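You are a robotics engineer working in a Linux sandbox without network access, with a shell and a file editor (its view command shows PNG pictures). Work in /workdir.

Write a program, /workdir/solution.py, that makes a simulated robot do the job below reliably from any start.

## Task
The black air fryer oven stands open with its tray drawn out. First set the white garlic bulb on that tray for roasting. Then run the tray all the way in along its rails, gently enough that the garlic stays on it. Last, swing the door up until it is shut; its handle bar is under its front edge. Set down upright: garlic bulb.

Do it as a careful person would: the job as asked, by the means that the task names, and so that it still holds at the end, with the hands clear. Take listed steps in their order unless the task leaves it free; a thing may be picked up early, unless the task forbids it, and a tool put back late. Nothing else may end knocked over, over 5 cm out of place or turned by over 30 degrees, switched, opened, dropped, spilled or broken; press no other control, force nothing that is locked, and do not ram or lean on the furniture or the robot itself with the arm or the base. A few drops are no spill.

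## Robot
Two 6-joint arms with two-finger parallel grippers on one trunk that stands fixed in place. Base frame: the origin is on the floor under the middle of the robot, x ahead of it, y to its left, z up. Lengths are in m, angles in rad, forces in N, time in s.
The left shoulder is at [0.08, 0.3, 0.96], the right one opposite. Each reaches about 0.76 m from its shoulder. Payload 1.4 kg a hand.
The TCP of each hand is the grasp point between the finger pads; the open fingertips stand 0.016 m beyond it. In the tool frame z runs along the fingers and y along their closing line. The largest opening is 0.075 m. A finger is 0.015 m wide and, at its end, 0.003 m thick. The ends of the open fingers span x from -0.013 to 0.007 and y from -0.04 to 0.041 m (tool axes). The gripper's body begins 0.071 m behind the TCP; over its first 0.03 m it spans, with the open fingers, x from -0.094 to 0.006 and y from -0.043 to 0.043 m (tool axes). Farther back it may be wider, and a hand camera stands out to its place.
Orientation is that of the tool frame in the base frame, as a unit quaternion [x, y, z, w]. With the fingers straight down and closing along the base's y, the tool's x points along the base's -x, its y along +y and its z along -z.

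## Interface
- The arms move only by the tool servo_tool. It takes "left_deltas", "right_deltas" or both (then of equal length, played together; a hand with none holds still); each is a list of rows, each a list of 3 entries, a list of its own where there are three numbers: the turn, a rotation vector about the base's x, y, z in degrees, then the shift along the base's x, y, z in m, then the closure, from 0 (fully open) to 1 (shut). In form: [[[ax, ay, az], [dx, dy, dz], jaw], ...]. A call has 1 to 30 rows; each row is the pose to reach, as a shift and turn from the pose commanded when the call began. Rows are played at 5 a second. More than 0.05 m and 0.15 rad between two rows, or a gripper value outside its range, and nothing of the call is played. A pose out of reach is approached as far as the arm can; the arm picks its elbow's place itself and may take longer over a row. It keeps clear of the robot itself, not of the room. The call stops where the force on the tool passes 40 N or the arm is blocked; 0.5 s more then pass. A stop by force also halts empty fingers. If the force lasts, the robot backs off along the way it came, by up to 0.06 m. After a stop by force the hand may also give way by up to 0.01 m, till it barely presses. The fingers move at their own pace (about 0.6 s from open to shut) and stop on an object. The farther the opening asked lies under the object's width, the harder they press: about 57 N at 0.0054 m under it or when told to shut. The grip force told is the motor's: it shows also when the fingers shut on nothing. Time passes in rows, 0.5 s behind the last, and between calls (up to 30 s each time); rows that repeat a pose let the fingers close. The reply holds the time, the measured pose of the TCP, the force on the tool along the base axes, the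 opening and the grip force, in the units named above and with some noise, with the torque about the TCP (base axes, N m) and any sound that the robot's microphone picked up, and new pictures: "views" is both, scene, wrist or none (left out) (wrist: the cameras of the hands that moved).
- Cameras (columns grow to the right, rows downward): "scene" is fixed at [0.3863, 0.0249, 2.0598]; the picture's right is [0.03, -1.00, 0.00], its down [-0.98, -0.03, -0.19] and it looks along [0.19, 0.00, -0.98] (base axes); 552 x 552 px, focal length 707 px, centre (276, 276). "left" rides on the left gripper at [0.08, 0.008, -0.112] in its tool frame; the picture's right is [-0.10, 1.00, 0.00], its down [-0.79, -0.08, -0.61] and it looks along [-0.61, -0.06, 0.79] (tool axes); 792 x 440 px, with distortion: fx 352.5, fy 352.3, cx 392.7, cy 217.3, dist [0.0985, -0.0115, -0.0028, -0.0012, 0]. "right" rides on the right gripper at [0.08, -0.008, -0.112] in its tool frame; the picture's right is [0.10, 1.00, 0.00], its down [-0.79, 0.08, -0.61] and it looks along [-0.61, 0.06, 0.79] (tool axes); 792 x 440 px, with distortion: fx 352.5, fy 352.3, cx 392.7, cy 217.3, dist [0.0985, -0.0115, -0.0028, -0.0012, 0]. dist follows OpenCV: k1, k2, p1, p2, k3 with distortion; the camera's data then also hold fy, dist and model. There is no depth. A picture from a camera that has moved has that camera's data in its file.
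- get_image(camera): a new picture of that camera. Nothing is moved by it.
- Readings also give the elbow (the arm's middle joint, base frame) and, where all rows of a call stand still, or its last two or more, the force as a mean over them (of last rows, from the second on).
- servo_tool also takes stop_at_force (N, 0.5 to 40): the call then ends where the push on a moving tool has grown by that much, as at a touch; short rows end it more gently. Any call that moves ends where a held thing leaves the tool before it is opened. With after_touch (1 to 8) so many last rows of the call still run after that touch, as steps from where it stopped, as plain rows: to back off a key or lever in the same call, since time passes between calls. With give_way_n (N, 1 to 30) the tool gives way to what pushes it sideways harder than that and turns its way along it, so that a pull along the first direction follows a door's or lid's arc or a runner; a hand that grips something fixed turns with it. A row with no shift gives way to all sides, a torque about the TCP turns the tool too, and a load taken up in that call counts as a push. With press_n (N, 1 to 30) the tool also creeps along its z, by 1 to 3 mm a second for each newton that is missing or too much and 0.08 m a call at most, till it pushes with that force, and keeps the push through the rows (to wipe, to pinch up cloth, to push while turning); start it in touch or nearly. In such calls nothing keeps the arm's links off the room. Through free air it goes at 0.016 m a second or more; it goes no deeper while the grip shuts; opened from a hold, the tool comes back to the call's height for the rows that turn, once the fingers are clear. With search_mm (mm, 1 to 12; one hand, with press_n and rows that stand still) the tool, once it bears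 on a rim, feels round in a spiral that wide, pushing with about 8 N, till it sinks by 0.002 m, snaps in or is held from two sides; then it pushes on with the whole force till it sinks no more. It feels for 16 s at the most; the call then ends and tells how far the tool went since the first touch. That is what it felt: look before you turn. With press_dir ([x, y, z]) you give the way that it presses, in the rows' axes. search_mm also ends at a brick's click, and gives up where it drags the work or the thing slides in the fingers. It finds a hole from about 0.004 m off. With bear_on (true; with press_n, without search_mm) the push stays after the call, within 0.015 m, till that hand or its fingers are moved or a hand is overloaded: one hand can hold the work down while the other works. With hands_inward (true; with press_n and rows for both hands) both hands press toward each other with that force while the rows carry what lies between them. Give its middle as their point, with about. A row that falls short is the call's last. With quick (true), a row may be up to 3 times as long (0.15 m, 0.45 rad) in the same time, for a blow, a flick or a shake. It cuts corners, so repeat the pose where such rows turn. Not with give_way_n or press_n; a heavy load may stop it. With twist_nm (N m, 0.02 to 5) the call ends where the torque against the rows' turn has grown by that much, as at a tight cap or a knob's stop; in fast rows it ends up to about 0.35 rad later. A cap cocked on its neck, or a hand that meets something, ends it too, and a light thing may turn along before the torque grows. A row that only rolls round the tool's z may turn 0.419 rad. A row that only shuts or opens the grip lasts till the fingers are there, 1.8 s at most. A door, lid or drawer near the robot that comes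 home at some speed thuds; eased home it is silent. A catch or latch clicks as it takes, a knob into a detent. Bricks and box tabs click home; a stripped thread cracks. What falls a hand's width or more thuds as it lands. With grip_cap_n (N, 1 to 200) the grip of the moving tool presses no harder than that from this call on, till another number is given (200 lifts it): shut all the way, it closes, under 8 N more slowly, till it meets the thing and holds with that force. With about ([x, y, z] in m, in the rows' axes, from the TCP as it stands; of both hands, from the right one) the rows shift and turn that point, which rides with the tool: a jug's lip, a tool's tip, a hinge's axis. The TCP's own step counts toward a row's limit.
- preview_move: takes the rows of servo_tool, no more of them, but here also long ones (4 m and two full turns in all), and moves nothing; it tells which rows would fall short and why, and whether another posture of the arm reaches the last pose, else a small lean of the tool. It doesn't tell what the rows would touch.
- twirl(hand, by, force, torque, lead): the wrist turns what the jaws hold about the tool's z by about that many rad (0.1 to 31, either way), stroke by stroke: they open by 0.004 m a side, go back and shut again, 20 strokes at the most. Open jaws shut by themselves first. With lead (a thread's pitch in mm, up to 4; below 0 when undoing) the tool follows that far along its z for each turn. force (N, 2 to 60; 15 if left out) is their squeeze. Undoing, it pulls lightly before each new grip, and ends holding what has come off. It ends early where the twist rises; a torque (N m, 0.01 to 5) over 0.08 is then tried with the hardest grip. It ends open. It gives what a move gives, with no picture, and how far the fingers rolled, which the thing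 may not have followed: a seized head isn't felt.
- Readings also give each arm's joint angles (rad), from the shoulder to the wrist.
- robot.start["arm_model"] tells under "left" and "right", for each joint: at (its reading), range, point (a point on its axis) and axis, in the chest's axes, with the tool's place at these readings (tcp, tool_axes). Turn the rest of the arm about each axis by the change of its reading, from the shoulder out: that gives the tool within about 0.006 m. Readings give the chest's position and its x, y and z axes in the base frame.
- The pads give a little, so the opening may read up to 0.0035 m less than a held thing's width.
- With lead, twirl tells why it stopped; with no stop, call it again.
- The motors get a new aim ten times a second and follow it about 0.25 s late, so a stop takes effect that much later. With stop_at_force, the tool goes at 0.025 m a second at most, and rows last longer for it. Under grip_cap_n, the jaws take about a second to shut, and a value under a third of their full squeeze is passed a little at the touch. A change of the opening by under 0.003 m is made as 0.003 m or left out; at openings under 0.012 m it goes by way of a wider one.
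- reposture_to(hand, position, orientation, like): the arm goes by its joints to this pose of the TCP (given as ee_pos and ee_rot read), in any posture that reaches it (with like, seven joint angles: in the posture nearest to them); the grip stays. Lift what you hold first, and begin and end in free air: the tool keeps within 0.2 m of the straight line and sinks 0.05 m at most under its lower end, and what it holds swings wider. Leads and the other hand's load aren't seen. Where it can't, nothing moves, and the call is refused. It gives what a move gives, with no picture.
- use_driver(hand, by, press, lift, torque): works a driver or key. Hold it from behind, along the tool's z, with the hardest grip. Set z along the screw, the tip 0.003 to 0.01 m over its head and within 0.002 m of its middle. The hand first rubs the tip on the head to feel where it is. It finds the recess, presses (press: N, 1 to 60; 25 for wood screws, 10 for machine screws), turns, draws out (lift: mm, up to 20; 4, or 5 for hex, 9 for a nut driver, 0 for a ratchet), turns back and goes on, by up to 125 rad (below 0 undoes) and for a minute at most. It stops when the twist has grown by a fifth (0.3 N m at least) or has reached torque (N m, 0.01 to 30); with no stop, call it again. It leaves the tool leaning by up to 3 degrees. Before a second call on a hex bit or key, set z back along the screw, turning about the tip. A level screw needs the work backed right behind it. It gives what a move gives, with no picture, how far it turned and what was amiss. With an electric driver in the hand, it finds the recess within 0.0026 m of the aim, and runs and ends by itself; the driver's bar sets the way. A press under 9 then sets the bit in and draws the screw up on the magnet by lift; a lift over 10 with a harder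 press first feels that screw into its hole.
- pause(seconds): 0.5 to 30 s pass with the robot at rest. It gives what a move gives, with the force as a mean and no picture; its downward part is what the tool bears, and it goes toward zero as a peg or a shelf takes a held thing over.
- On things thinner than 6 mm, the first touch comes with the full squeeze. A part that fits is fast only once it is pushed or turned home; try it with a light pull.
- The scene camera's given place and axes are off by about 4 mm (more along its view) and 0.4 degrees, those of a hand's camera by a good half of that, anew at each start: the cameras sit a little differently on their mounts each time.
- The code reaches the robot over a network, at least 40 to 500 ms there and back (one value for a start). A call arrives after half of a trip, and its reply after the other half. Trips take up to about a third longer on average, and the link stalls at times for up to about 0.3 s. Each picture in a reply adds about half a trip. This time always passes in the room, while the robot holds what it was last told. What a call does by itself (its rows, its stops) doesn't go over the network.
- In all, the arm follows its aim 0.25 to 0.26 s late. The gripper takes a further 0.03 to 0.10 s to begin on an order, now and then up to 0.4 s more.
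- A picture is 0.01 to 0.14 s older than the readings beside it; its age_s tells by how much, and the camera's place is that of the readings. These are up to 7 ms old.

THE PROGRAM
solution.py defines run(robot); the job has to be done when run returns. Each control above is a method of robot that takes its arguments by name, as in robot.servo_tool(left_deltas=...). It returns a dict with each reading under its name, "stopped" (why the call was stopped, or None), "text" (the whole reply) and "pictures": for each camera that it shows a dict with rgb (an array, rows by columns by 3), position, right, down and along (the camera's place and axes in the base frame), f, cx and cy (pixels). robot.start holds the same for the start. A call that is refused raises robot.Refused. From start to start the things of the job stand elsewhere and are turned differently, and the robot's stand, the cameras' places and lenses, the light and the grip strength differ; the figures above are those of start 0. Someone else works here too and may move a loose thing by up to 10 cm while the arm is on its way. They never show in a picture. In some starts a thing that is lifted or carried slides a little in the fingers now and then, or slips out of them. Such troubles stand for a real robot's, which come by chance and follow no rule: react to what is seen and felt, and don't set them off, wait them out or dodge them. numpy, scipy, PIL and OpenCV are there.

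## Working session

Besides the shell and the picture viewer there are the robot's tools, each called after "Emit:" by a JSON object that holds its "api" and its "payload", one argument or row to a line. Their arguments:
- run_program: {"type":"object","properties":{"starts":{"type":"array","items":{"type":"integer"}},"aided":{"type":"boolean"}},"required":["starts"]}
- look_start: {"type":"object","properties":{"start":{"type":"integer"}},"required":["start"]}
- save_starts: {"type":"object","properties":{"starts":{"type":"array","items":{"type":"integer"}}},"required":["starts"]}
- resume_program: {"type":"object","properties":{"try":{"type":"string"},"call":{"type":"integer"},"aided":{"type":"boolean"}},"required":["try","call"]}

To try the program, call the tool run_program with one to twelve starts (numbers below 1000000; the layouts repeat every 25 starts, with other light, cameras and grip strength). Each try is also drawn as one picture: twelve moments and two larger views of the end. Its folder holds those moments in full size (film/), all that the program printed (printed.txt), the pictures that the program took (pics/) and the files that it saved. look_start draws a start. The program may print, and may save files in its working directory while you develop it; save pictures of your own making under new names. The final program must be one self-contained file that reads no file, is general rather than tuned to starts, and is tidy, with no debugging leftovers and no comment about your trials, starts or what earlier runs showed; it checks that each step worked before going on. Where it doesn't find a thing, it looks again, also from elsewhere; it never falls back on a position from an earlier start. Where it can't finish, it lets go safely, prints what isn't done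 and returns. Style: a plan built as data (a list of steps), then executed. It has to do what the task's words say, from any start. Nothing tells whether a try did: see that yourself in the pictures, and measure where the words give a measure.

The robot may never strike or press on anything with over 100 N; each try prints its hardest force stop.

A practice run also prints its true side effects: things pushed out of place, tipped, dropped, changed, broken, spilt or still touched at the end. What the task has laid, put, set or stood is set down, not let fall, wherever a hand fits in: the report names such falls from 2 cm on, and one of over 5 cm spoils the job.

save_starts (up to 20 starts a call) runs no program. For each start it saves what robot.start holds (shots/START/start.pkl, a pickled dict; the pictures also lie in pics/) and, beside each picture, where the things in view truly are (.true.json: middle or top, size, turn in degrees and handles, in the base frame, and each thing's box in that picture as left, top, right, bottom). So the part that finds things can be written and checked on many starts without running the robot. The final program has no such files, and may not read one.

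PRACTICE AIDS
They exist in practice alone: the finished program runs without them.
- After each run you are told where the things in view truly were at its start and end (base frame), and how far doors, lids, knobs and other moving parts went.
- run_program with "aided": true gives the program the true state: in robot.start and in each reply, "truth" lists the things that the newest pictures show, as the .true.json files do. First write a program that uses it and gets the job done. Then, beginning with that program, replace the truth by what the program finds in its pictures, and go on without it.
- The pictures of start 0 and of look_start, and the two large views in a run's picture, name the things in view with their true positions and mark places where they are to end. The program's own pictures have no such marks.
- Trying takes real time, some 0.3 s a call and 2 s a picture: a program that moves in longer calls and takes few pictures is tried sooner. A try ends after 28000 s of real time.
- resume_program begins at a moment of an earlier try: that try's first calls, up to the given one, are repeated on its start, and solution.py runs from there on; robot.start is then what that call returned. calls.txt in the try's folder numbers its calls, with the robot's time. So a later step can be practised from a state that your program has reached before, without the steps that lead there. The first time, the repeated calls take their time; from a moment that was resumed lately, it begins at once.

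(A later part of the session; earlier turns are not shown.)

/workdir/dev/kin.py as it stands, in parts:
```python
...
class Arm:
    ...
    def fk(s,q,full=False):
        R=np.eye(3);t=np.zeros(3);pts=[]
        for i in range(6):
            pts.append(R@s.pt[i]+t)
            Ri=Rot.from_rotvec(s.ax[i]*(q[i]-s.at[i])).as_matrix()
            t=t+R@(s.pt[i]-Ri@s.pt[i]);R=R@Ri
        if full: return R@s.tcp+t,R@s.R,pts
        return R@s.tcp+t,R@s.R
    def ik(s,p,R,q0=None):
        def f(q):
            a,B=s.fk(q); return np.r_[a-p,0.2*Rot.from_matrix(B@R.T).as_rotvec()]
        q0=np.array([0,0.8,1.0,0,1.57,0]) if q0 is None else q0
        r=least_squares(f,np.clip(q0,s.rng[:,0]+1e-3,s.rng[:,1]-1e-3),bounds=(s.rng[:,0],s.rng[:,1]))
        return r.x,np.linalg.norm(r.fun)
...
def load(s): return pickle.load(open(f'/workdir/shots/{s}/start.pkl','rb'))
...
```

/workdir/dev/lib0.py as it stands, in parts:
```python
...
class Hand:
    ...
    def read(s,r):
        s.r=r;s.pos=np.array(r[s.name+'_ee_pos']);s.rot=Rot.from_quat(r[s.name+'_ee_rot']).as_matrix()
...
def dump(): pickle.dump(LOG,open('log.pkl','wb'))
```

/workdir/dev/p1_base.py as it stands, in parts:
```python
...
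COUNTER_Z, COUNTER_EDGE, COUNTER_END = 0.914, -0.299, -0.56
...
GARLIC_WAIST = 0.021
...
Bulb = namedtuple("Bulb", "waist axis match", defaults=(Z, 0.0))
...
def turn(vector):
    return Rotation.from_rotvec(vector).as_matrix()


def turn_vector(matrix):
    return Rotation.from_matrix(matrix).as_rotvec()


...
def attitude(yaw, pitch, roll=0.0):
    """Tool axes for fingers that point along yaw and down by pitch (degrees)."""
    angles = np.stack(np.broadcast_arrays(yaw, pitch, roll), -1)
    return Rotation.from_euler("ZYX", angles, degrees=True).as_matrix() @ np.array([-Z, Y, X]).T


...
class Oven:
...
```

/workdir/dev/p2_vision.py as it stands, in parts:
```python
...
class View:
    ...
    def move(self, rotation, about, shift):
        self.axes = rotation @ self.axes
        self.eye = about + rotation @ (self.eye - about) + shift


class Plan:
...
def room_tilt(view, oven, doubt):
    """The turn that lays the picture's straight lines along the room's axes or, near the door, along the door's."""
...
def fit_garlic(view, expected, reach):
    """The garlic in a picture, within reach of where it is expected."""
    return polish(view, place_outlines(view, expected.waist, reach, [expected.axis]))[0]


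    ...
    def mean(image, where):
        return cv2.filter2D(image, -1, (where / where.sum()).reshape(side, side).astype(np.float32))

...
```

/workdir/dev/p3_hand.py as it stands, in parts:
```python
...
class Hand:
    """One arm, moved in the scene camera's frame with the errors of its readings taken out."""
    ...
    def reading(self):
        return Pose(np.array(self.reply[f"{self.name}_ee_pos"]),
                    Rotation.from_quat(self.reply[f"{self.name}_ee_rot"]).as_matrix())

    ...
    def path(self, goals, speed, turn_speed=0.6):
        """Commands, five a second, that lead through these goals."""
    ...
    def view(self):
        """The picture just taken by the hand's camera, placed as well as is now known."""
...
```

View /tmp/a.jpg

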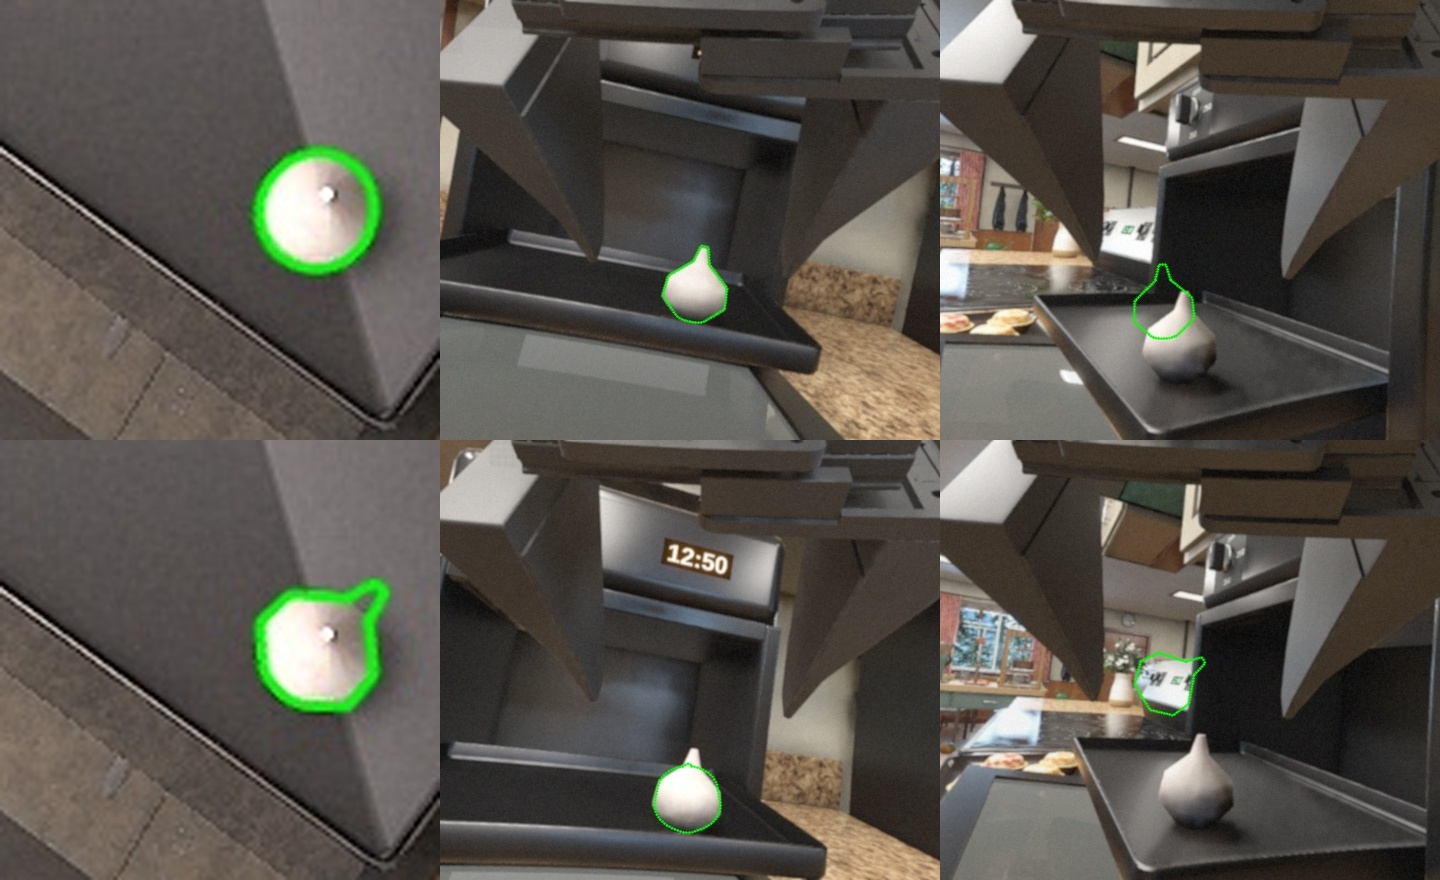

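```bash
cd /workdir/runs; grep -v '^    c' 021_start13/notes.txt | grep "rough\|leaned\|pick\|inspect\|TROUBLE" | head -60 | cut -c1-150; echo;  grep -v '^    c' 017_start38/notes.txt | grep "rough\|leaned\|pick\|inspect\|TROUBLE\|lies" | head -60 | cut -c1-150
```

```text
[8] rough [-32.8  75.1  29.8] 0.256
[8] leaned [-1.5  2.8  4.9]
[8] pick right tilt [ 1.7 -0.9  2.1] miss [ -6.9 -14.8   4.8] off [ 3.6 13.2 -4.1] 0.341 [76.7 34.6 -9.6] [([0.528, -0.202, 0.943], 0)]
[12] pick right tilt [ 1.7 -0.9  2.1] miss [-0.7 -7.2 -0.5] off [ 4.4 20.5 -3.6] 0.308 [85.3 37.4 -0.4] [([0.528, -0.202, 0.943], 0)]
[13] TROUBLE the garlic is not where it was
[20] rough [1.2 9.6 1.2] 0.578
[20] leaned [-1.5  3.2  4. ]
[22] rough [-50.5  68.5  19.1] 0.381
[22] leaned [-4.4  7.4  3.7]
[22] inspect right [6, 78] 0.0 0.0 0.525 [([0.528, -0.202, 0.943], 0)]
[25] rough [12.9 -2.9  5.4] 0.651
[25] leaned [1.4 0.4 2.8]
[25] pick right tilt [ 0.3 -0.7  4.1] miss [10.3 -2.9  4.2] off [ -7.5  21.4 -10.3] 0.65 [ 44.4  72.6 131.3] [([0.528, -0.202, 0.943], 0)]
[28] pick right tilt [ 0.3 -0.7  4.1] miss [-0.4 -0.2 -5.4] off [-7.1 21.6 -4.9] 0.65 [ 54.7  76.  151.6] [([0.528, -0.202, 0.943], 0)]
[48] rough [12.  43.4 12.7] 0.518
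[48] leaned [0.2 2.  4.1]
[50] rough [-21.   18.9 -39.8] 0.396
[50] leaned [-1.6 -1.4  1.5]
[50] inspect right [-52, 51] 0.0 0.0 0.573 [([0.461, -0.271, 0.943], 0)]
[52] rough [-9.  30.5 -2.1] 0.381
[52] leaned [ 1.4 -1.5  2.5]
[52] pick right tilt [ 1.2 -1.2  2.1] miss [-7.8 29.2 -2.1] off [  0.9 -11.1  -3.6] 0.382 [50.8 34.4 -1. ] [([0.461, -0.271, 0.943], 0)]
[54] pick right tilt [ 1.2 -1.2  2.1] miss [7.  8.3 6.1] off [ -6.2 -19.4  -9.6] 0.388 [52.5 33.5  0.9] [([0.461, -0.271, 0.943], 0)]
[69] rough [18.5 -4.6 18.2] 0.362
[69] leaned [-0.2  2.4  2.1]
[71] rough [-28.6  56.9  39.1] 0.324
[71] leaned [-8.4 12.3  3.8]
[71] inspect right [-9, 55] 0.0 0.0 0.354 [([0.637, -0.053, 1.023], 0)]
[71] TROUBLE the garlic is not where it was
[75] rough [-20.7   5.6 -31.8] 0.592
[75] leaned [1.3 2.6 3.4]
[77] rough [-16.7  62.7  18.9] 0.331
[77] leaned [-7.2  7.9  3.3]
[77] inspect right [-8, 63] 0.0 0.0 0.5 [([0.637, -0.053, 1.023], 0)]
[79] rough [10.5  8.9  3.4] 0.262
[79] leaned [-0.8  0.1  2.6]
[79] pick right tilt [-4.4  2.5  3.5] miss [-5.3  1.4 -9.5] off [  5.7  -8.1 -10.2] 0.361 [22.5 36.3 -3. ] [([0.637, -0.053, 1.023], 0)]
[82] pick right tilt [-4.4  2.5  3.5] miss [9.6 4.  0.9] off [ -3.9 -12.1 -11.1] 0.315 [22.7 33.9 -0.2] [([0.637, -0.053, 1.023], 0)]
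[83] TROUBLE the garlic is not where it was
[87] rough [-5.1 -0.9  8.1] 0.601
[87] leaned [-5.   4.1  3.5]
[89] rough [-26.8  24.3  31.1] 0.335
[89] leaned [-7.5 10.4  3.8]
[89] inspect right [-9, 63] 0.0 0.0 0.454 [([0.637, -0.053, 1.023], 0)]
[89] TROUBLE the garlic is not where it was
[93] rough [ -9.4   4.5 -26.9] 0.531
[93] leaned [1.7 3.1 3. ]
[95] rough [-8.  42.2 34. ] 0.33
[95] leaned [-8.8 11.5  2.5]
[95] inspect right [-16, 63] 60.0 -10.0 0.432 [([0.637, -0.053, 1.023], 0)]
[95] TROUBLE the garlic is not where it was
[99] rough [-12.4 -12.4 -21.5] 0.598
[99] leaned [-3.   3.5  0.8]
[101] rough [-13.1  40.8  32.3] 0.336
[101] leaned [-8.8 10.8  3.1]
[101] inspect right [-17, 63] 0.0 0.0 0.487 [([0.637, -0.053, 1.023], 0)]
[103] rough [-19.4 -20.5 -21.5] 0.252
[103] leaned [-5.   7.3  0.7]
[103] pick right tilt [-5.   1.9  2.8] miss [-5.3 -3.5 -2.2] off [  8.7  -4.6 -11.8] 0.38 [24.5 28.2 -2.5] [([0.637, -0.053, 1.023], 0)]
[106] pick right tilt [-5.   1.9  2.8] miss [11.2  2.5 -0.1] off [ -2.5  -7.1 -11.7] 0.331 [22.3 31.7 -0.2] [([0.637, -0.053, 1.023], 0)]

[5] rough [  6.1 -57.9  -8.7] 0.279
[5] leaned [0. 0. 0.]
[5] pick right tilt [ 0.3 -0.1  3.9] miss [  5.9 -36.9 -11.2] off [-6.4 40.9 11.4] 0.278 [62.6 40.  -0.5] [([0.516, -0.288, 0.943], 0)]
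[5] TROUBLE the garlic is not where it was
[9] rough [15.4 21.1 13. ] 0.511
[9] leaned [0.4 2.6 3.9]
[11] rough [-16.5   8.8 -28. ] 0.478
[11] leaned [-1.4  1.3  3.2]
[11] lies [(0, 0, 0.609), (124, -10, 0.502), (124, -20, 0.501), (124, -80, 0.501), (0, 0, 0.609)]
[11] inspect right [-55, 41] 0.0 0.0 0.609 [([0.516, -0.288, 0.943], 0)]
[13] rough [-3.5 22.   1.6] 0.517
[13] leaned [-0.   0.6  4. ]
[13] pick right tilt [-0.2 -0.   3.5] miss [-5.5 16.6  2.6] off [  5.5 -11.4  -3.2] 0.532 [39.3 34.3 -1.6] [([0.516, -0.288, 0.943], 0)]
[15] pick right tilt [-0.2 -0.   3.5] miss [-1.  -0.5  2.6] off [  6.5 -10.9  -5.8] 0.541 [41.5 33.3  0.5] [([0.516, -0.288, 0.943], 0)]
[30] rough [28.1  8.6 19.5] 0.368
[30] leaned [-1.8  3.8  3.5]
[32] rough [-26.3  29.9  26.6] 0.316
[32] leaned [-5.7  4.7  4.4]
[32] lies [(0, 0, 0.484), (124, 30, 0.396), (124, 40, 0.389), (124, 50, 0.383), (0, 0, 0.484)]
[32] inspect right [-8, 63] 0.0 0.0 0.484 [([0.639, -0.042, 1.023], 0)]
```

```bash
cd /workdir/dev; ls ../runs/*/log.pkl | wc -l; du -sh ../runs; nproc; python3 - <<'E'
import pickle
L=pickle.load(open('/workdir/runs/017_start38/log.pkl','rb'))
s=L[0][2]
print(s['arm_model']['right']); print(s['right_joint angles'], s['chest position'])
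print([t for t in L[5][2]['truth'] if 'garlic' in t['name'] or 'door' in t['name']])
print(L[5][2]['pictures']['right'].keys())
E
cat kin.py | head -40
```

```text
65
3.5G	../runs
2
{'at': [-0.00419, 0.13771, 0.0, 2.06385, 0.9266, 1.5783, -0.00262], 'range': [[-2.58309, 3.01942], [-1.53589, 2.05949], [0.0, 0.0], [0.03491, 3.05433], [-1.53589, 1.53589], [0.03491, 3.10669], [-2.05949, 2.05949]], 'point': [[0.06, -0.3, -0.0409], [0.08, -0.3001, 0.0], [0.08, -0.3001, 0.0], [0.1162, -0.3002, 0.2615], [0.3495, -0.3012, 0.1655], [0.39, -0.3014, 0.092], [0.3509, -0.3015, 0.0562]], 'axis': [[0.0, 0.0, 1.0], [0.0042, 1.0, 0.0], [0.0, 0.0, 0.0], [0.0042, 1.0, 0.0], [0.0042, 1.0, 0.0], [-0.9999, 0.0042, -0.0134], [0.0134, -0.0075, -0.9999]], 'slides': [False, False, False, False, False, False, False], 'tcp': [0.3087, -0.3024, -0.0754], 'tool_axes': [[-0.9999, 0.0016, -0.0134], [0.0017, 1.0, -0.0075], [0.0134, -0.0075, -0.9999]]}
[-0.003, 0.138, 0.0, 2.063, 0.927, 1.578, -0.002] [0.0, 0.0001, 0.96]
[{'name': 'garlic bulb', 'centre': [0.516, -0.288, 0.943], 'size': [0.052, 0.045, 0.057], 'yaw': 171.0, 'tilt': 0, 'foot_top_z': [0.914, 0.971]}, {'name': 'air fryer oven door', 'centre': [0.592, 0.02, 0.948], 'handles': [[0.483, 0.02, 0.925]], 'moves': 'turns', 'axis': [0.0, -1.0, 0.0], 'pivot': [0.723, 0.02, 0.934], 'now': 81.8, 'shut_open': [0.0, 88.0]}]
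dict_keys(['position', 'right', 'down', 'along', 'f', 'cx', 'cy', 'fy', 'dist', 'model', 'age_s', 'rgb'])
import numpy as np, pickle
from scipy.spatial.transform import Rotation as Rot
from scipy.optimize import least_squares
np.set_printoptions(precision=3,suppress=True,linewidth=160)
class Arm:
    def __init__(s,model,chest=(0,0,0.96)):
        k=[0,1,3,4,5,6]
        s.at=np.array(model['at'])[k]; s.rng=np.array(model['range'])[k]
        s.pt=np.array(model['point'])[k]+chest; s.ax=np.array(model['axis'])[k]
        s.ax/=np.linalg.norm(s.ax,axis=1)[:,None]
        s.tcp=np.array(model['tcp'])+chest; s.R=Rot.from_matrix(np.array(model['tool_axes']).T).as_matrix()
    def fk(s,q,full=False):
        R=np.eye(3);t=np.zeros(3);pts=[]
        for i in range(6):
            pts.append(R@s.pt[i]+t)
            Ri=Rot.from_rotvec(s.ax[i]*(q[i]-s.at[i])).as_matrix()
            t=t+R@(s.pt[i]-Ri@s.pt[i]);R=R@Ri
        if full: return R@s.tcp+t,R@s.R,pts
        return R@s.tcp+t,R@s.R
    def ik(s,p,R,q0=None):
        def f(q):
            a,B=s.fk(q); return np.r_[a-p,0.2*Rot.from_matrix(B@R.T).as_rotvec()]
        q0=np.array([0,0.8,1.0,0,1.57,0]) if q0 is None else q0
        r=least_squares(f,np.clip(q0,s.rng[:,0]+1e-3,s.rng[:,1]-1e-3),bounds=(s.rng[:,0],s.rng[:,1]))
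        return r.x,np.linalg.norm(r.fun)
def ori(yaw,pitch,roll=0):
    F=np.array([[0,0,1],[0,1,0],[-1,0,0.]])
    return Rot.from_euler('ZYX',[yaw,pitch,roll],degrees=True).as_matrix()@F
def load(s): return pickle.load(open(f'/workdir/shots/{s}/start.pkl','rb'))
def backproj(p,u,v,z):
    d=p['along']+p['right']*(u-p['cx'])/p['f']+p['down']*(v-p['cy'])/p['f']
    return p['position']+d*(z-p['position'][2])/d[2]
```

```bash
cd /workdir/dev; cat > a7.py <<'E'
# measure the true camera pose error in logged wrist pictures
import pickle,sys,glob,os
def note(*a): pass
exec(''.join(open('/workdir/dev/'+p).read()+'\n' for p in ['p1_base.py','p2_vision.py','p3_hand.py']))
class Rb: pass
def do(d):
    L=pickle.load(open(d+'/log.pkl','rb'));rb=Rb();rb.start=L[0][2]
    if 'truth' not in rb.start or rb.start['time']>0: return []
    pv=[t for t in rb.start['truth'] if t['name']=='air fryer oven door'][0]['pivot'];oven=Oven(np.array([pv[0],pv[1],COUNTER_Z]))
    H={n:Hand(rb,n) for n in('left','right')};out=[]
    for i,(nm,kw,r) in enumerate(L[1:],1):
        for n,h in H.items():
            if n not in r['pictures'] or kw.get('views')!='wrist': continue
            g=[t for t in r.get('truth',()) if t['name']=='garlic bulb']
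            h.reply=r;h.tilt=np.zeros(3);h.offset=np.zeros(3)
            v=h.view();eye0=v.eye.copy()
            w=room_tilt(v,oven,np.radians(4));v.move(turn(w),v.eye,0)
            w2=room_tilt(v,oven,np.radians(2));v.move(turn(w2),v.eye,0);w=turn_vector(turn(w2)@turn(w))
            dp,m=None,0
            if g and g[0]['tilt']<3 and h.opening>0.07:
                c=np.array(g[0]['centre']);waist=np.r_[c[:2],g[0]['foot_top_z'][0]+GARLIC_WAIST]
                if np.linalg.norm(waist-v.eye)<0.35:
                    b=fit_garlic(v,Bulb(waist),0.06);v.move(np.eye(3),v.eye,waist-b.waist);b=fit_garlic(v,Bulb(waist),0.015);dp=v.eye+waist-b.waist-eye0;m=b.match
            prev=[L[j][2][n+'_joint angles'] for j in range(max(0,i-4),i)]
            out.append(dict(run=os.path.basename(d),i=i,hand=n,q=np.array(r[n+'_joint angles']),prev=np.array(prev),eye=eye0,tcp=h.reading.position,R=h.reading.axes,w=w,dp=dp,m=m,model=rb.start['arm_model'][n],chest=rb.start['chest position']))
    return out
if __name__=='__main__':
    from multiprocessing import Pool
    ds=sorted(d for d in glob.glob('/workdir/runs/0*') if os.path.basename(d)[:3]>='014' and os.path.exists(d+'/log.pkl'))
    with Pool(2) as p: R=sum(p.map(do,ds,1),[])
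    pickle.dump(R,open('/workdir/dev/errs.pkl','wb'));print(len(R))
E
export OMP_NUM_THREADS=1; time python3 a7.py
```

```text
683
real	3m39.768s
user	6m22.386s
sys	0m29.697s
```

```bash
cd /workdir/dev; cat > a8.py <<'E'
import pickle,numpy as np,collections
np.set_printoptions(precision=1,suppress=True,linewidth=200)
R=pickle.load(open('errs.pkl','rb'))
G=collections.defaultdict(list)
for r in R: G[(int(r['run'].split('start')[1]),r['hand'])].append(r)
print({k:len(v) for k,v in G.items()})
for k in [(13,'right'),(38,'right'),(36,'right')]:
    print(k)
    for r in G[k][:26]:
        print(r['run'][:3],r['i'],np.degrees(r['q'][[0,1,3,4,5,6]]-[0,0,0,0,np.pi/2,0]).round(0),'w',np.degrees(r['w']),'dp',None if r['dp'] is None else r['dp']*1000,round(r['m'],2))
E
python3 a8.py
```

```text
{(25, 'right'): 5, (25, 'left'): 11, (28, 'right'): 6, (28, 'left'): 19, (29, 'left'): 22, (29, 'right'): 2, (30, 'right'): 3, (30, 'left'): 10, (33, 'right'): 3, (33, 'left'): 10, (34, 'right'): 3, (34, 'left'): 10, (36, 'right'): 29, (36, 'left'): 36, (37, 'right'): 29, (37, 'left'): 22, (38, 'right'): 19, (38, 'left'): 15, (41, 'right'): 8, (41, 'left'): 19, (44, 'right'): 102, (44, 'left'): 30, (46, 'right'): 7, (46, 'left'): 10, (26, 'right'): 4, (26, 'left'): 11, (27, 'right'): 2, (27, 'left'): 9, (31, 'right'): 2, (31, 'left'): 9, (32, 'right'): 23, (32, 'left'): 24, (35, 'right'): 2, (35, 'left'): 9, (39, 'right'): 2, (39, 'left'): 9, (19, 'right'): 76, (19, 'left'): 18, (13, 'right'): 26, (13, 'left'): 12, (2, 'right'): 8, (2, 'left'): 7}
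(13, 'right')
021 5 [15.  0. 66. 84. -1. 15.] w [-1.5  2.8  4.9] dp None 0
021 8 [-11.  39.  52.  83. -53. -92.] w [ 1.7 -0.9  3. ] dp [14.6 25.  -8.4] 0.28
021 12 [ -6.  43.  55.  82. -51. -89.] w [ 2.1 -0.9  2.8] dp [13.8 12.4 -5.5] 0.31
021 17 [14. -1. 66. 84. -0. 16.] w [-1.5  3.   5. ] dp None 0
021 20 [ 17. -21. 128.  21.  11.  10.] w [-3.5  3.4  4.6] dp [  7.4 -14.5  -5.7] 0.59
021 22 [-13.  35.  57.  83. -49. -87.] w [ 1.7 -0.7  3.7] dp [17.1  5.5 -5.2] 0.4
021 25 [ -1.  27.  61.  79. -11.  92.] w [0.7 7.  5. ] dp [16.3 -1.2 -0.4] 0.65
021 28 [  0.  38.  54.  80. -10. 102.] w [1.1 3.5 3.9] dp [ 0.8 -0.4 -3. ] 0.65
021 48 [35. 12. 90. 81. 49. 92.] w [-2.1  7.   2.6] dp [ -3.6 -11.8  -1.5] 0.62
021 50 [-30.   4.  99.  62. -49. -74.] w [ 1.4 -1.1  3.5] dp [11.4 -6.8 -3.7] 0.43
021 52 [-28.   5. 103.  55. -52. -69.] w [ 1.3 -1.2  3.1] dp [10.6 -8.2 -4.2] 0.38
021 54 [-17.   4. 115.  33. -49. -53.] w [ 0.5 -0.5  3.5] dp [  7.2 -12.   -6.6] 0.37
021 69 [43. 31. 51. 58. 41. 38.] w [-5.4  4.5  4.6] dp [ -6.4 -19.9  -5.4] 0.48
021 71 [  8.  31.  51.  50. -35. -27.] w [-1.6  0.7  4.1] dp [  0.8 -27.4  -3.4] 0.32
021 75 [41. 32. 46. 56. 42. 36.] w [-5.8  4.2  4.2] dp [  8.9 -19.6 -10.2] 0.63
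021 77 [  2.  34.  47.  54. -47. -37.] w [-0.8  0.1  3.7] dp [  3.2 -28.6  -5.6] 0.35
021 79 [25. 23. 71. 29.  3.  3.] w [-4.4  2.5  4.5] dp [  5.9 -19.5  -7.4] 0.36
021 82 [24. 30. 67. 23.  3.  5.] w [-4.7  2.2  4.7] dp [ 20.2 -10.8  -7.6] 0.3
021 87 [40. 33. 47. 59. 36. 41.] w [-5.2  4.2  4.7] dp [  9.2 -20.6  -9.4] 0.61
021 89 [  3.  32.  53.  50. -46. -36.] w [-0.9  0.1  3.7] dp [  1.3 -31.   -5.7] 0.36
021 93 [48. 38. 39. 64. 54. 49.] w [-6.2  4.8  3.2] dp [  6.1 -18.1 -11.6] 0.58
021 95 [  6.  41.  33.  63. -43. -38.] w [-1.   0.3  3.8] dp [11.5 -3.8 -9.3] 0.3
021 99 [47. 35. 44. 59. 50. 48.] w [-6.3  4.4  3.9] dp [  6.6 -20.4 -12.2] 0.6
021 101 [  6.  42.  33.  63. -42. -37.] w [-1.   0.3  3.8] dp [  1.5 -26.9  -6. ] 0.3
021 103 [25. 17. 80. 18.  1.  2.] w [-5.   1.8  3.8] dp [  8.9 -17.  -10.1] 0.38
021 106 [24. 27. 72. 20.  2.  6.] w [-4.8  2.   4.5] dp [20.3 -9.8 -8.5] 0.31
(38, 'right')
014 5 [ -9.  17.  87.  52. -45. -58.] w [ 0.3 -0.3  4. ] dp [13.4  2.1 -3.7] 0.35
014 9 [ 30.   4. 100.  46.  35.  44.] w [-3.6  0.1  4.3] dp [ -7.5 -17.2 -23.4] 0.61
014 11 [-13.  35.  59.  80. -48. -81.] w [ 1.5 -0.7  3.5] dp [12.8  2.9 -2.9] 0.41
014 13 [ -8.  11.  97.  40. -38. -44.] w [-0.2  0.4  3.9] dp [ 8.3 -7.8 -3.6] 0.44
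014 16 [ -1.  13. 103.  25. -35. -35.] w [-1.3  0.7  4. ] dp [ 9.4 -8.3 -3. ] 0.51
014 19 [  3.  19. 100.  20. -32. -32.] w [-1.5  0.9  4.2] dp [  8.9 -10.3  -3. ] 0.41
014 31 [34. 33. 46. 59. 20. 21.] w [-4.7  3.8  4.8] dp [  8.1 -17.8  -3.5] 0.6
014 33 [ 17.  34.  47.  52. -21. -17.] w [-2.9  1.4  4.5] dp [11.4 -7.9 -5.1] 0.45
016 5 [ -9.  17.  87.  52. -45. -58.] w [ 0.3 -0.3  3.9] dp [11.1 -2.2 -3.3] 0.33
016 8 [ -3.  18.  95.  35. -41. -47.] w [-0.5  0.2  3.4] dp [ 8.6 -6.1 -3. ] 0.45
016 23 [36. 38. 37. 67. 26. 30.] w [-4.7  4.2  4.7] dp [  7.1 -18.6  -4.1] 0.62
016 25 [ 15.  29.  54.  51. -22. -19.] w [-2.7  1.4  4.5] dp [ 9.9 -9.8 -5. ] 0.45
017 5 [ -9.  17.  87.  52. -45. -58.] w [ 0.3 -0.1  3.9] dp [10.3 -4.  -2.1] 0.39
017 9 [25. 23. 76. 76. 45. 82.] w [-1.4  7.3  3.2] dp [ -5.9 -11.    0.7] 0.61
017 11 [-23.   2. 104.  41. -41. -50.] w [-0.   0.2  4. ] dp [ 7.9 -5.8 -2.6] 0.54
017 13 [-23.   3. 108.  31. -45. -44.] w [-0.2 -0.   3.5] dp [ 6.2 -8.6 -3.2] 0.53
017 15 [-15.   6. 113.  18. -42. -35.] w [-0.9  0.4  3.7] dp [ 7.1 -8.5 -3.4] 0.54
017 30 [44. 29. 56. 56. 42. 40.] w [-5.7  4.7  4.4] dp [ -2.  -20.2  -4.5] 0.51
017 32 [  3.  31.  54.  49. -47. -36.] w [-1.5  0.1  3.5] dp [ -1.5 -31.5  -2.3] 0.37
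(36, 'right')
014 5 [16. 18. 89. 25.  0.  0.] w [ 2.1  1.7 -1.7] dp [-1.4  1.1 -1.2] 0.62
014 8 [16. 28. 83. 21. -1. -4.] w [ 2.2  2.  -2. ] dp [-1.9  2.7 -1.6] 0.63
014 11 [16. 37. 76. 19. -1. -4.] w [ 1.8  2.  -4. ] dp [-5.7  7.5 -1.3] 0.54
014 50 [37. 14. 87. 48. 38. 45.] w [ 1.6  0.2 -1.6] dp [ 2.7  0.2 -3.3] 0.65
014 52 [ -1.  17.  86.  52. -37. -54.] w [ 1.9  2.7 -1.8] dp [-10.2  -8.5  -0.5] 0.53
014 73 [36. 36. 55. 81. 47. 81.] w [ 1.3 -0.5 -1.7] dp [ 1.8 -0.8 -2. ] 0.61
014 75 [ -2.   1. 106.  37. -27. -33.] w [ 2.2  2.2 -1.5] dp [-8.6 -2.9  0.6] 0.59
014 89 [36. 37. 54. 82. 47. 82.] w [ 1.3 -0.8 -1.7] dp [ 1.8 -1.4 -2.7] 0.6
014 91 [ -2.   1. 106.  36. -27. -33.] w [ 2.2  2.2 -1.6] dp [-7.3 -1.6  0.7] 0.59
016 5 [23. 20. 85. 29. 16. 15.] w [ 2.   1.1 -1.6] dp [ 1.1  1.5 -2.4] 0.64
016 8 [21. 29. 80. 23. 15. 11.] w [ 2.1  1.2 -1.2] dp [-0.7  2.5 -2. ] 0.63
016 43 [21. 13. 95. 27. -1. -3.] w [ 1.8  1.8 -1.6] dp None 0
016 45 [  4.  44.  43.  71. -40. -62.] w [ 1.3  2.8 -1.9] dp None 0
016 47 [  6.  46.  38.  70. -42. -58.] w [ 0.9  3.1 -1.7] dp None 0
016 50 [ 11.  48.  47.  54. -40. -52.] w [ 0.9  3.1 -1.8] dp None 0
016 55 [23. 14. 96. 22.  0. -2.] w [ 1.8  1.9 -1.4] dp None 0
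016 57 [  5.  45.  45.  68. -39. -60.] w [ 1.1  3.  -1.4] dp None 0
016 59 [  6.  44.  50.  58. -45. -56.] w [ 1.   3.3 -1.4] dp None 0
016 62 [  9.  43.  58.  46. -45. -52.] w [ 0.9  3.5 -1.2] dp None 0
016 83 [39. 35. 55. 82. 47. 82.] w [ 1.3 -0.5 -1.8] dp None 0
016 85 [ -0.   2. 107.  35. -27. -33.] w [ 2.   2.2 -1.6] dp None 0
016 87 [ -7.  37.  57.  78. -29.  78.] w [ 1.3  2.  -2.2] dp None 0
016 90 [ -4.  47.  48.  84. -31.  81.] w [ 0.8  2.  -2.5] dp None 0
016 113 [38. 27. 71. 78. 47. 85.] w [ 1.2 -0.6 -1.7] dp [ 3.5 -2.6 -2.7] 0.64
016 115 [ -0. -11. 119.  32. -20. -23.] w [ 2.4  1.8 -1.5] dp [-8.9 -2.   0.2] 0.58
016 133 [40. 24. 76. 67. 47. 71.] w [ 1.3 -0.3 -1.7] dp [ 3.5 -1.2 -3.2] 0.64
```

```bash
cd /workdir/dev; cat > a9.py <<'E'
import pickle,numpy as np,collections
from scipy.spatial.transform import Rotation as Rot
from scipy.optimize import least_squares
np.set_printoptions(precision=1,suppress=True,linewidth=200)
R=pickle.load(open('errs.pkl','rb'));K=[0,1,3,4,5,6];Z=np.array([0,0,1.])
def chain(r):
    m=r['model'];Rm=np.eye(3);t=np.zeros(3);P=[];A=[]
    for i in K:
        p=np.array(m['point'][i])+r['chest'];a=np.array(m['axis'][i]);a=a/np.linalg.norm(a)
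        P.append(Rm@p+t);A.append(Rm@a);Ri=Rot.from_rotvec(a*(r['q'][i]-m['at'][i])).as_matrix();t=t+Rm@(p-Ri@p);Rm=Rm@Ri
    return np.array(P),np.array(A)
for r in R:
    P,A=chain(r);r['P'],r['A']=P,A
    hand=r['tcp']+r['R']@[-0.03,0,-0.11]
    masses=[(1.2,(P[1]+P[2])/2,1),(0.9,(P[2]+P[3])/2,2),(0.35,(P[3]+P[4])/2,3),(0.8,hand,5)]
    r['tau']=np.array([sum(m*9.8*np.cross(c-P[j],-Z)@A[j] for m,c,last in masses if last>=j) for j in range(6)])
    r['J']=np.c_[A,np.cross(A,r['eye']-P)].T  # 6 x 6
G=collections.defaultdict(list)
for r in R: G[(int(r['run'].split('start')[1]),r['hand'])].append(r)
def rows(r,sag):
    J=r['J'];M=np.r_[r['R'],np.zeros((3,3))];T=np.r_[np.zeros((3,3)),r['R']]
    return np.c_[J,M,T,(J*r['tau'])[:,1:]]
if __name__=='__main__':
  for k,g in sorted(G.items()):
    if len(g)<12: continue
    def res(x):
        o=[]
        for r in g:
            y=rows(r,0)@x
            o+=list((y[:3]-r['w'])/0.008)
            o+=list((y[3:]-r['dp'])/0.003) if r['dp'] is not None and r['m']>0.45 else [0,0,0]
        return np.r_[o,x[:6]/0.06,x[6:9]/0.005,x[9:12]/0.002,x[12:]/[0.003,0.005,0.02,0.02,0.05]]
    s=least_squares(res,np.zeros(17),loss='soft_l1',x_scale=0.01);e=res(s.x)[:-17].reshape(-1,6);ok=np.abs(e[:,3:]).sum(1)>0
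    print(k,len(g),'q',np.degrees(s.x[:6]),'m',np.degrees(s.x[6:9]),s.x[9:12]*1e3,'sag',np.degrees(s.x[12:]).round(2).tolist(),'rot med/90',np.degrees(0.008*np.percentile(np.linalg.norm(e[:,:3],axis=1),[50,90])),'pos',3*np.percentile(np.linalg.norm(e[ok,3:],axis=1),[50,90]))
E
python3 a9.py
```

```text
(13, 'left') 12 q [-0.4 -2.6  3.  -3.5 -2.3  2.8] m [ 0.  -0.1 -0. ] [ 1.6  0.1 -0.5] sag [0.02, 0.09, -0.26, -0.03, 1.8] rot med/90 [0.2 0.3] pos [2.5 4.2]
(13, 'right') 26 q [-1.1  2.6 -4.1  4.7 -2.3 -5.5] m [-0.6 -0.2 -0. ] [1.4 0.5 8.6] sag [0.03, -0.02, 0.54, 0.19, 0.12] rot med/90 [0.4 0.6] pos [ 6.3 13.5]
(19, 'left') 18 q [-0.2 -1.5  1.3 -1.  -1.4  1.3] m [-0.1  0.  -0.1] [ 1.   1.3 -0.8] sag [0.08, 0.04, -0.16, 0.03, 0.55] rot med/90 [0.2 0.4] pos [1.7 2.6]
(19, 'right') 76 q [-1.2  2.6 -2.9  3.5 -1.6 -0. ] m [-1.  -0.2  0. ] [-0.4 -1.2  0. ] sag [0.01, -0.06, 0.19, -0.43, -0.15] rot med/90 [0.3 1.9] pos [ 2.7 10.6]
(28, 'left') 19 q [ 0.1  0.1 -0.9  1.7 -0.1 -2.7] m [-0.1 -0.  -0. ] [-3.4  0.3  2.7] sag [0.11, 0.14, 0.33, -0.32, -0.71] rot med/90 [0.3 0.5] pos [3.3 4.2]
(29, 'left') 22 q [-0.4 -0.7  0.3 -0.2 -0.5  1.9] m [-0.1 -0.1 -0. ] [-4.7  0.3  1.2] sag [0.1, 0.22, 0.99, -0.09, -4.41] rot med/90 [0.4 0.9] pos [3.  5.1]
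(32, 'left') 24 q [-0.8  0.5  0.7  1.8 -1.4 -1.2] m [ 0.1 -0.1 -0. ] [-6.4  0.5  3. ] sag [0.07, -0.0, 0.15, -0.42, -3.42] rot med/90 [0.4 0.7] pos [3.  4.6]
(32, 'right') 23 q [-0.2  0.3 -0.   0.5  0.4 -3.4] m [-0.4 -0.1 -0.1] [-0.4  0.9  0.5] sag [0.02, -0.03, 0.16, -0.31, 0.09] rot med/90 [0.3 0.9] pos [2.6 5.4]
(36, 'left') 36 q [ 1.1 -1.2 -0.2 -1.7  1.8 -2.7] m [-0.1 -0.1  0.1] [-0.  -1.1  0.1] sag [0.11, 0.26, 0.01, -0.13, -0.13] rot med/90 [0.4 0.8] pos [2.3 5.2]
(36, 'right') 29 q [-0.5 -0.2 -0.   0.9 -0.5  2.5] m [-0.4  0.   0. ] [ 0.7 -0.5  0.3] sag [0.05, -0.04, 0.09, -0.49, 0.41] rot med/90 [0.3 0.4] pos [2.9 6.5]
(37, 'left') 22 q [-0.6  2.8 -2.9  6.9  1.4 -2.3] m [-0.1 -0.  -0. ] [-7.2  1.  12.5] sag [0.1, -0.16, 0.95, -0.27, -1.15] rot med/90 [0.4 0.9] pos [1.5 8.3]
(37, 'right') 29 q [-0.3 -1.   0.7  0.1  1.1 -0.9] m [-0.5 -0.2 -0.1] [ 3.5  3.6 -1.7] sag [0.13, -0.18, -0.25, -0.97, 0.03] rot med/90 [0.2 0.6] pos [1.9 4.2]Traceback (most recent call last):
  File "/workdir/dev/a9.py", line 34, in <module>
    print(k,len(g),'q',np.degrees(s.x[:6]),'m',np.degrees(s.x[6:9]),s.x[9:12]*1e3,'sag',np.degrees(s.x[12:]).round(2).tolist(),'rot med/90',np.degrees(0.008*np.percentile(np.linalg.norm(e[:,:3],axis=1),[50,90])),'pos',3*np.percentile(np.linalg.norm(e[ok,3:],axis=1),[50,90]))
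                                                                                                                                                                                                                            ~~~~~~~~~~~~~^^^^^^^^^^^^^^^^^^^^^^^^^^^^^^^^^^^^^^^^^
    return _quantile_unchecked(
        a, q, axis, out, overwrite_input, method, keepdims, weights)
    return _ureduce(a,
                    func=_quantile_ureduce_func,
    ...<5 lines>...
                    overwrite_input=overwrite_input,
                    method=method)
    r = func(a, **kwargs)
    result = _quantile(arr,
                       quantiles=q,
    ...<2 lines>...
                       out=out,
                       weights=wgt)
    slices_having_nans = np.isnan(arr[-1, ...])
                                  ~~~^^^^^^^^^
IndexError: index -1 is out of bounds for axis 0 with size 0
```

```bash
cd /workdir/runs; python3 -c "
import cv2,numpy as np
fs=['021_start13/ov_052_pick.jpg','021_start13/ov_054_pick.jpg','021_start13/ov_082_pick.jpg','021_start13/ov_103_pick.jpg','021_start13/ov_008_pick.jpg','017_start38/ov_013_pick.jpg']
ims=[cv2.imread(f)[120:,150:650] for f in fs]
cv2.imwrite('/tmp/a.jpg',np.vstack([np.hstack(ims[:3]),np.hstack(ims[3:])]))"
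```

```text
(no output)
```

View /tmp/a.jpg

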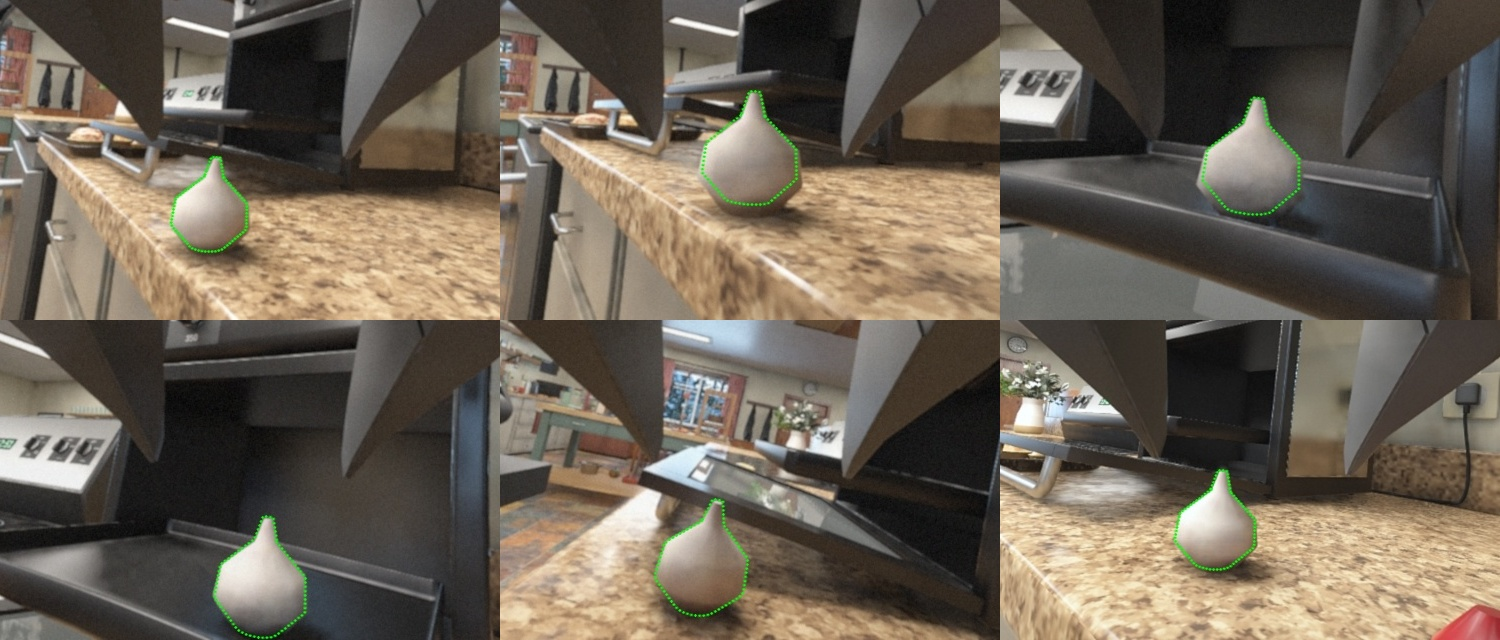

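```bash
cd /workdir/dev; cat > a10.py <<'E'
exec(open('a9.py').read().split("if __name__")[0])
fits={}
for k,g in sorted(G.items()):
    if len(g)<7 or sum(r['dp'] is not None and r['m']>0.5 for r in g)<2: continue
    def res(x):
        o=[]
        for r in g:
            y=rows(r,0)[:,:9]@x
            o+=list((y[:3]-r['w'])/0.008)
            o+=list((y[3:]-r['dp'])/0.004) if r['dp'] is not None and r['m']>0.5 else [0,0,0]
        return np.r_[o,x[:6]/0.07,x[6:9]/0.005]
    s=least_squares(res,np.zeros(9),loss='soft_l1',x_scale=0.01);fits[k]=s.x
    tips=np.array([np.cross(r['A'],r['tcp']-r['P']).T@s.x[:6] for r in g])
    print(k,len(g),np.degrees(s.x),'tip mean',1e3*tips.mean(0),'sd',1e3*tips.std(0))
Q=np.degrees(np.array(list(fits.values())));print('rms',np.sqrt((Q**2).mean(0)),'mean',Q.mean(0));np.set_printoptions(precision=2);print(np.corrcoef(Q[:,:6].T))
pickle.dump(fits,open('fits.pkl','wb'))
E
python3 a10.py
```

```text
(2, 'left') 7 [ 0.5  1.  -0.5  1.   2.3  0.8  0.  -0.2 -0. ] tip mean [-0.1  1.6 -6.9] sd [0.8 0.4 1.7]
(2, 'right') 8 [-0.  -0.7  1.1 -1.2  0.1  2.1 -0.1 -0.1  0. ] tip mean [-0.4  0.8  0.5] sd [1.3 0.5 0.5]
(13, 'left') 12 [-0.5 -2.6  3.9 -4.  -2.4  2.7  0.1 -0.  -0. ] tip mean [-5.   0.3  6.2] sd [4.2 3.6 4.6]
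(13, 'right') 26 [-1.3  3.7 -3.9  3.9 -2.3 -5.7 -0.8 -0.1  0. ] tip mean [  4.6  -6.8 -11.4] sd [3.5 1.8 6.8]
(19, 'left') 18 [-0.3 -1.3  2.3 -1.7 -1.5  1.3 -0.   0.1 -0. ] tip mean [-3.6 -1.4 -0.2] sd [2.9 0.9 1.8]
(19, 'right') 76 [-1.3  2.7 -3.3  3.8 -1.5 -0.1 -1.2 -0.2  0.1] tip mean [  4.1  -8.4 -14.7] sd [2.5 1.1 2.5]
(25, 'left') 11 [ 0.4  2.9 -3.8  3.9  1.8  1.1  0.   0.1 -0. ] tip mean [ 4.9  1.1 -7.5] sd [6.7 1.3 3.3]
(26, 'left') 11 [-0.1  0.6 -0.   0.  -0.7 -3.3 -0.1 -0.1  0. ] tip mean [ 0.7  0.7 -6.3] sd [0.8 1.1 1.2]
(27, 'left') 9 [ 0.3  1.  -0.8  1.3  1.9  1.  -0.  -0.  -0. ] tip mean [ 1.1  1.8 -7. ] sd [2.3 0.4 1.2]
(28, 'left') 19 [-0.1  1.8 -1.7  2.5 -0.2 -2.8 -0.   0.  -0. ] tip mean [  1.5   1.5 -12.7] sd [3.  2.  2.4]
(29, 'left') 22 [-0.5  0.9 -0.4  1.7 -0.5  1.9 -0.1 -0.  -0.1] tip mean [  0.    3.  -10.6] sd [1.9 0.8 1.7]
(30, 'left') 10 [-0.5  1.7 -1.7  2.  -0.8  0.6  0.1  0.1 -0. ] tip mean [ 3.2  1.7 -8.9] sd [2.3 1.  2.3]
(31, 'left') 9 [ 0.2 -1.2  2.4 -2.3  0.1  0.7  0.1 -0.2  0. ] tip mean [-2.2 -0.6  0.9] sd [3.  1.3 1.4]
(32, 'left') 24 [-1.1  2.3 -2.1  3.3 -1.6 -1.4  0.1 -0.1 -0.1] tip mean [  4.    5.7 -17.5] sd [3.5 2.  2.6]
(32, 'right') 23 [-0.1  0.5 -0.2  0.6  0.4 -3.3 -0.3 -0.1 -0.1] tip mean [ 0.1 -3.8 -4. ] sd [1.6 0.9 0.8]
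(33, 'left') 10 [ 0.8 -0.7  1.8 -2.1  1.8  1.7  0.  -0.2 -0. ] tip mean [-1.4 -2.4  0.5] sd [2.  1.6 1.1]
(34, 'left') 10 [ 0.4 -1.9  3.1 -3.1 -0.1  0.4 -0.   0.   0. ] tip mean [-4.9 -2.5  4.4] sd [3.8 1.6 2.3]
(35, 'left') 9 [-0.   2.3 -2.9  2.9  0.5 -2.9 -0.1 -0.1 -0. ] tip mean [ 3.9  2.3 -9.6] sd [4.  1.6 2.8]
(36, 'left') 36 [ 1.2 -0.2  1.2 -2.   2.  -2.6  0.   0.1  0.1] tip mean [-2.3 -3.8 -0.4] sd [2.7 1.3 1.2]
(36, 'right') 29 [-0.5  0.2 -0.   0.9 -0.5  2.4 -0.4 -0.   0.1] tip mean [-2.3 -2.1 -2.8] sd [1.6 1.  1. ]
(37, 'left') 22 [-1.6  6.5 -7.7  8.8  0.7 -2.9 -0.1 -0.  -0.1] tip mean [ 14.7  13.9 -30.4] sd [7.5 2.9 5.2]
(37, 'right') 29 [-0.  -0.4  0.9 -0.5  1.   0.1 -0.2 -0.3 -1. ] tip mean [-0.2 -3.4 -1.3] sd [0.6 0.2 1.2]
(38, 'right') 19 [-0.9  2.3 -2.4  3.8 -2.1 -5.6 -0.3  0.1  0. ] tip mean [-0.6 -4.9 -8.1] sd [2.2 1.9 4.2]
(39, 'left') 9 [-0.6  2.1 -1.9  2.2 -1.2 -1.5 -0.2  0.  -0. ] tip mean [  3.1   1.6 -12.1] sd [2.4 1.3 2.5]
(41, 'left') 19 [ 0.6  0.3  0.2 -0.8  1.  -1.8 -0.2  0.   0. ] tip mean [ 0.6 -2.1 -1.9] sd [1.3 0.8 0.7]
(41, 'right') 8 [ 0.9 -2.9  3.5 -3.8  2.3  1.6  0.1 -0.1  0. ] tip mean [-1.   2.4  8.9] sd [1.9 0.8 2.7]
(44, 'left') 30 [-0.3 -1.5  2.9 -2.3 -1.4  1.6 -0.1  0.1  0. ] tip mean [-4.2 -1.3 -1.1] sd [3.4 1.1 1.9]
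(44, 'right') 102 [-1.1  2.5 -3.7  4.2 -1.8  0.4 -0.6 -0.1 -0.3] tip mean [  1.5  -6.5 -12.5] sd [2.3 0.7 2.2]
(46, 'left') 10 [ 0.9  0.7 -0.5  0.7  2.3 -1.7 -0.  -0.2  0. ] tip mean [-0.9 -0.9 -5.3] sd [2.5 1.5 1.4]
(46, 'right') 7 [ 0.4 -2.5  2.7 -3.2  0.7 -1.5 -0.  -0.  -0. ] tip mean [-0.7  0.3  7. ] sd [0.8 0.6 1.9]
rms [0.7 2.2 2.7 3.  1.5 2.3 0.3 0.1 0.2] mean [-0.1  0.7 -0.4  0.7  0.  -0.6 -0.1 -0.1 -0. ]
[[ 1.   -0.62  0.61 -0.67  0.79  0.24]
 [-0.62  1.   -0.99  0.98 -0.16 -0.51]
 [ 0.61 -0.99  1.   -0.99  0.13  0.49]
 [-0.67  0.98 -0.99  1.   -0.2  -0.45]
 [ 0.79 -0.16  0.13 -0.2   1.    0.15]
 [ 0.24 -0.51  0.49 -0.45  0.15  1.  ]]
```

```bash
cd /workdir/dev; cat > a11.py <<'E'
import pickle
def note(*a): pass
exec(''.join(open('/workdir/dev/'+p).read()+'\n' for p in ['p1_base.py','p2_vision.py','p3_hand.py']))
from kin import Arm,load
np.set_printoptions(precision=1,suppress=True,linewidth=200)
fits=pickle.load(open('fits.pkl','rb'));s=load(0)
for x,z,p in [(0.31,0.885,90),(0.45,0.95,90),(0.45,0.95,60),(0.55,0.95,60),(0.55,0.95,45),(0.6,1.0,45),(0.5,1.05,45),(0.4,1.1,45),(0.4,1.0,70),(0.65,0.95,35)]:
    E=[]
    for (st,h),e in fits.items():
        a=Arm(s['arm_model'][h]);q,_=a.ik(np.array([x,0.3 if h=='left' else -0.3,z]),attitude(0,p));E.append(a.fk(q+e[:6])[0]-a.fk(q)[0])
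    E=1e3*np.array(E);print(x,z,p,'mean',E.mean(0),'sd',E.std(0))
E
python3 a11.py
```

```text
0.31 0.885 90 mean [-1.5  0.1 -0.8] sd [2.3 3.4 3.1]
0.45 0.95 90 mean [-1.6 -0.2 -2.3] sd [3.2 3.9 2.2]
0.45 0.95 60 mean [-1.2 -0.2 -3. ] sd [2.  4.  2.9]
0.55 0.95 60 mean [-1.5 -0.4 -4.2] sd [2.3 4.7 5.9]
0.55 0.95 45 mean [-1.  -0.4 -4.6] sd [2.2 4.8 6.5]
0.6 1.0 45 mean [-0.9 -0.5 -5.1] sd [1.7 5.2 7.9]
0.5 1.05 45 mean [-0.4 -0.3 -4. ] sd [1.8 4.3 4.7]
0.4 1.1 45 mean [-0.1 -0.  -2.9] sd [1.7 3.7 2.4]
0.4 1.0 70 mean [-1.  -0.  -2.2] sd [2.  3.7 1.8]
0.65 0.95 35 mean [-1.  -0.6 -5.9] sd [ 1.8  5.7 10.1]
```

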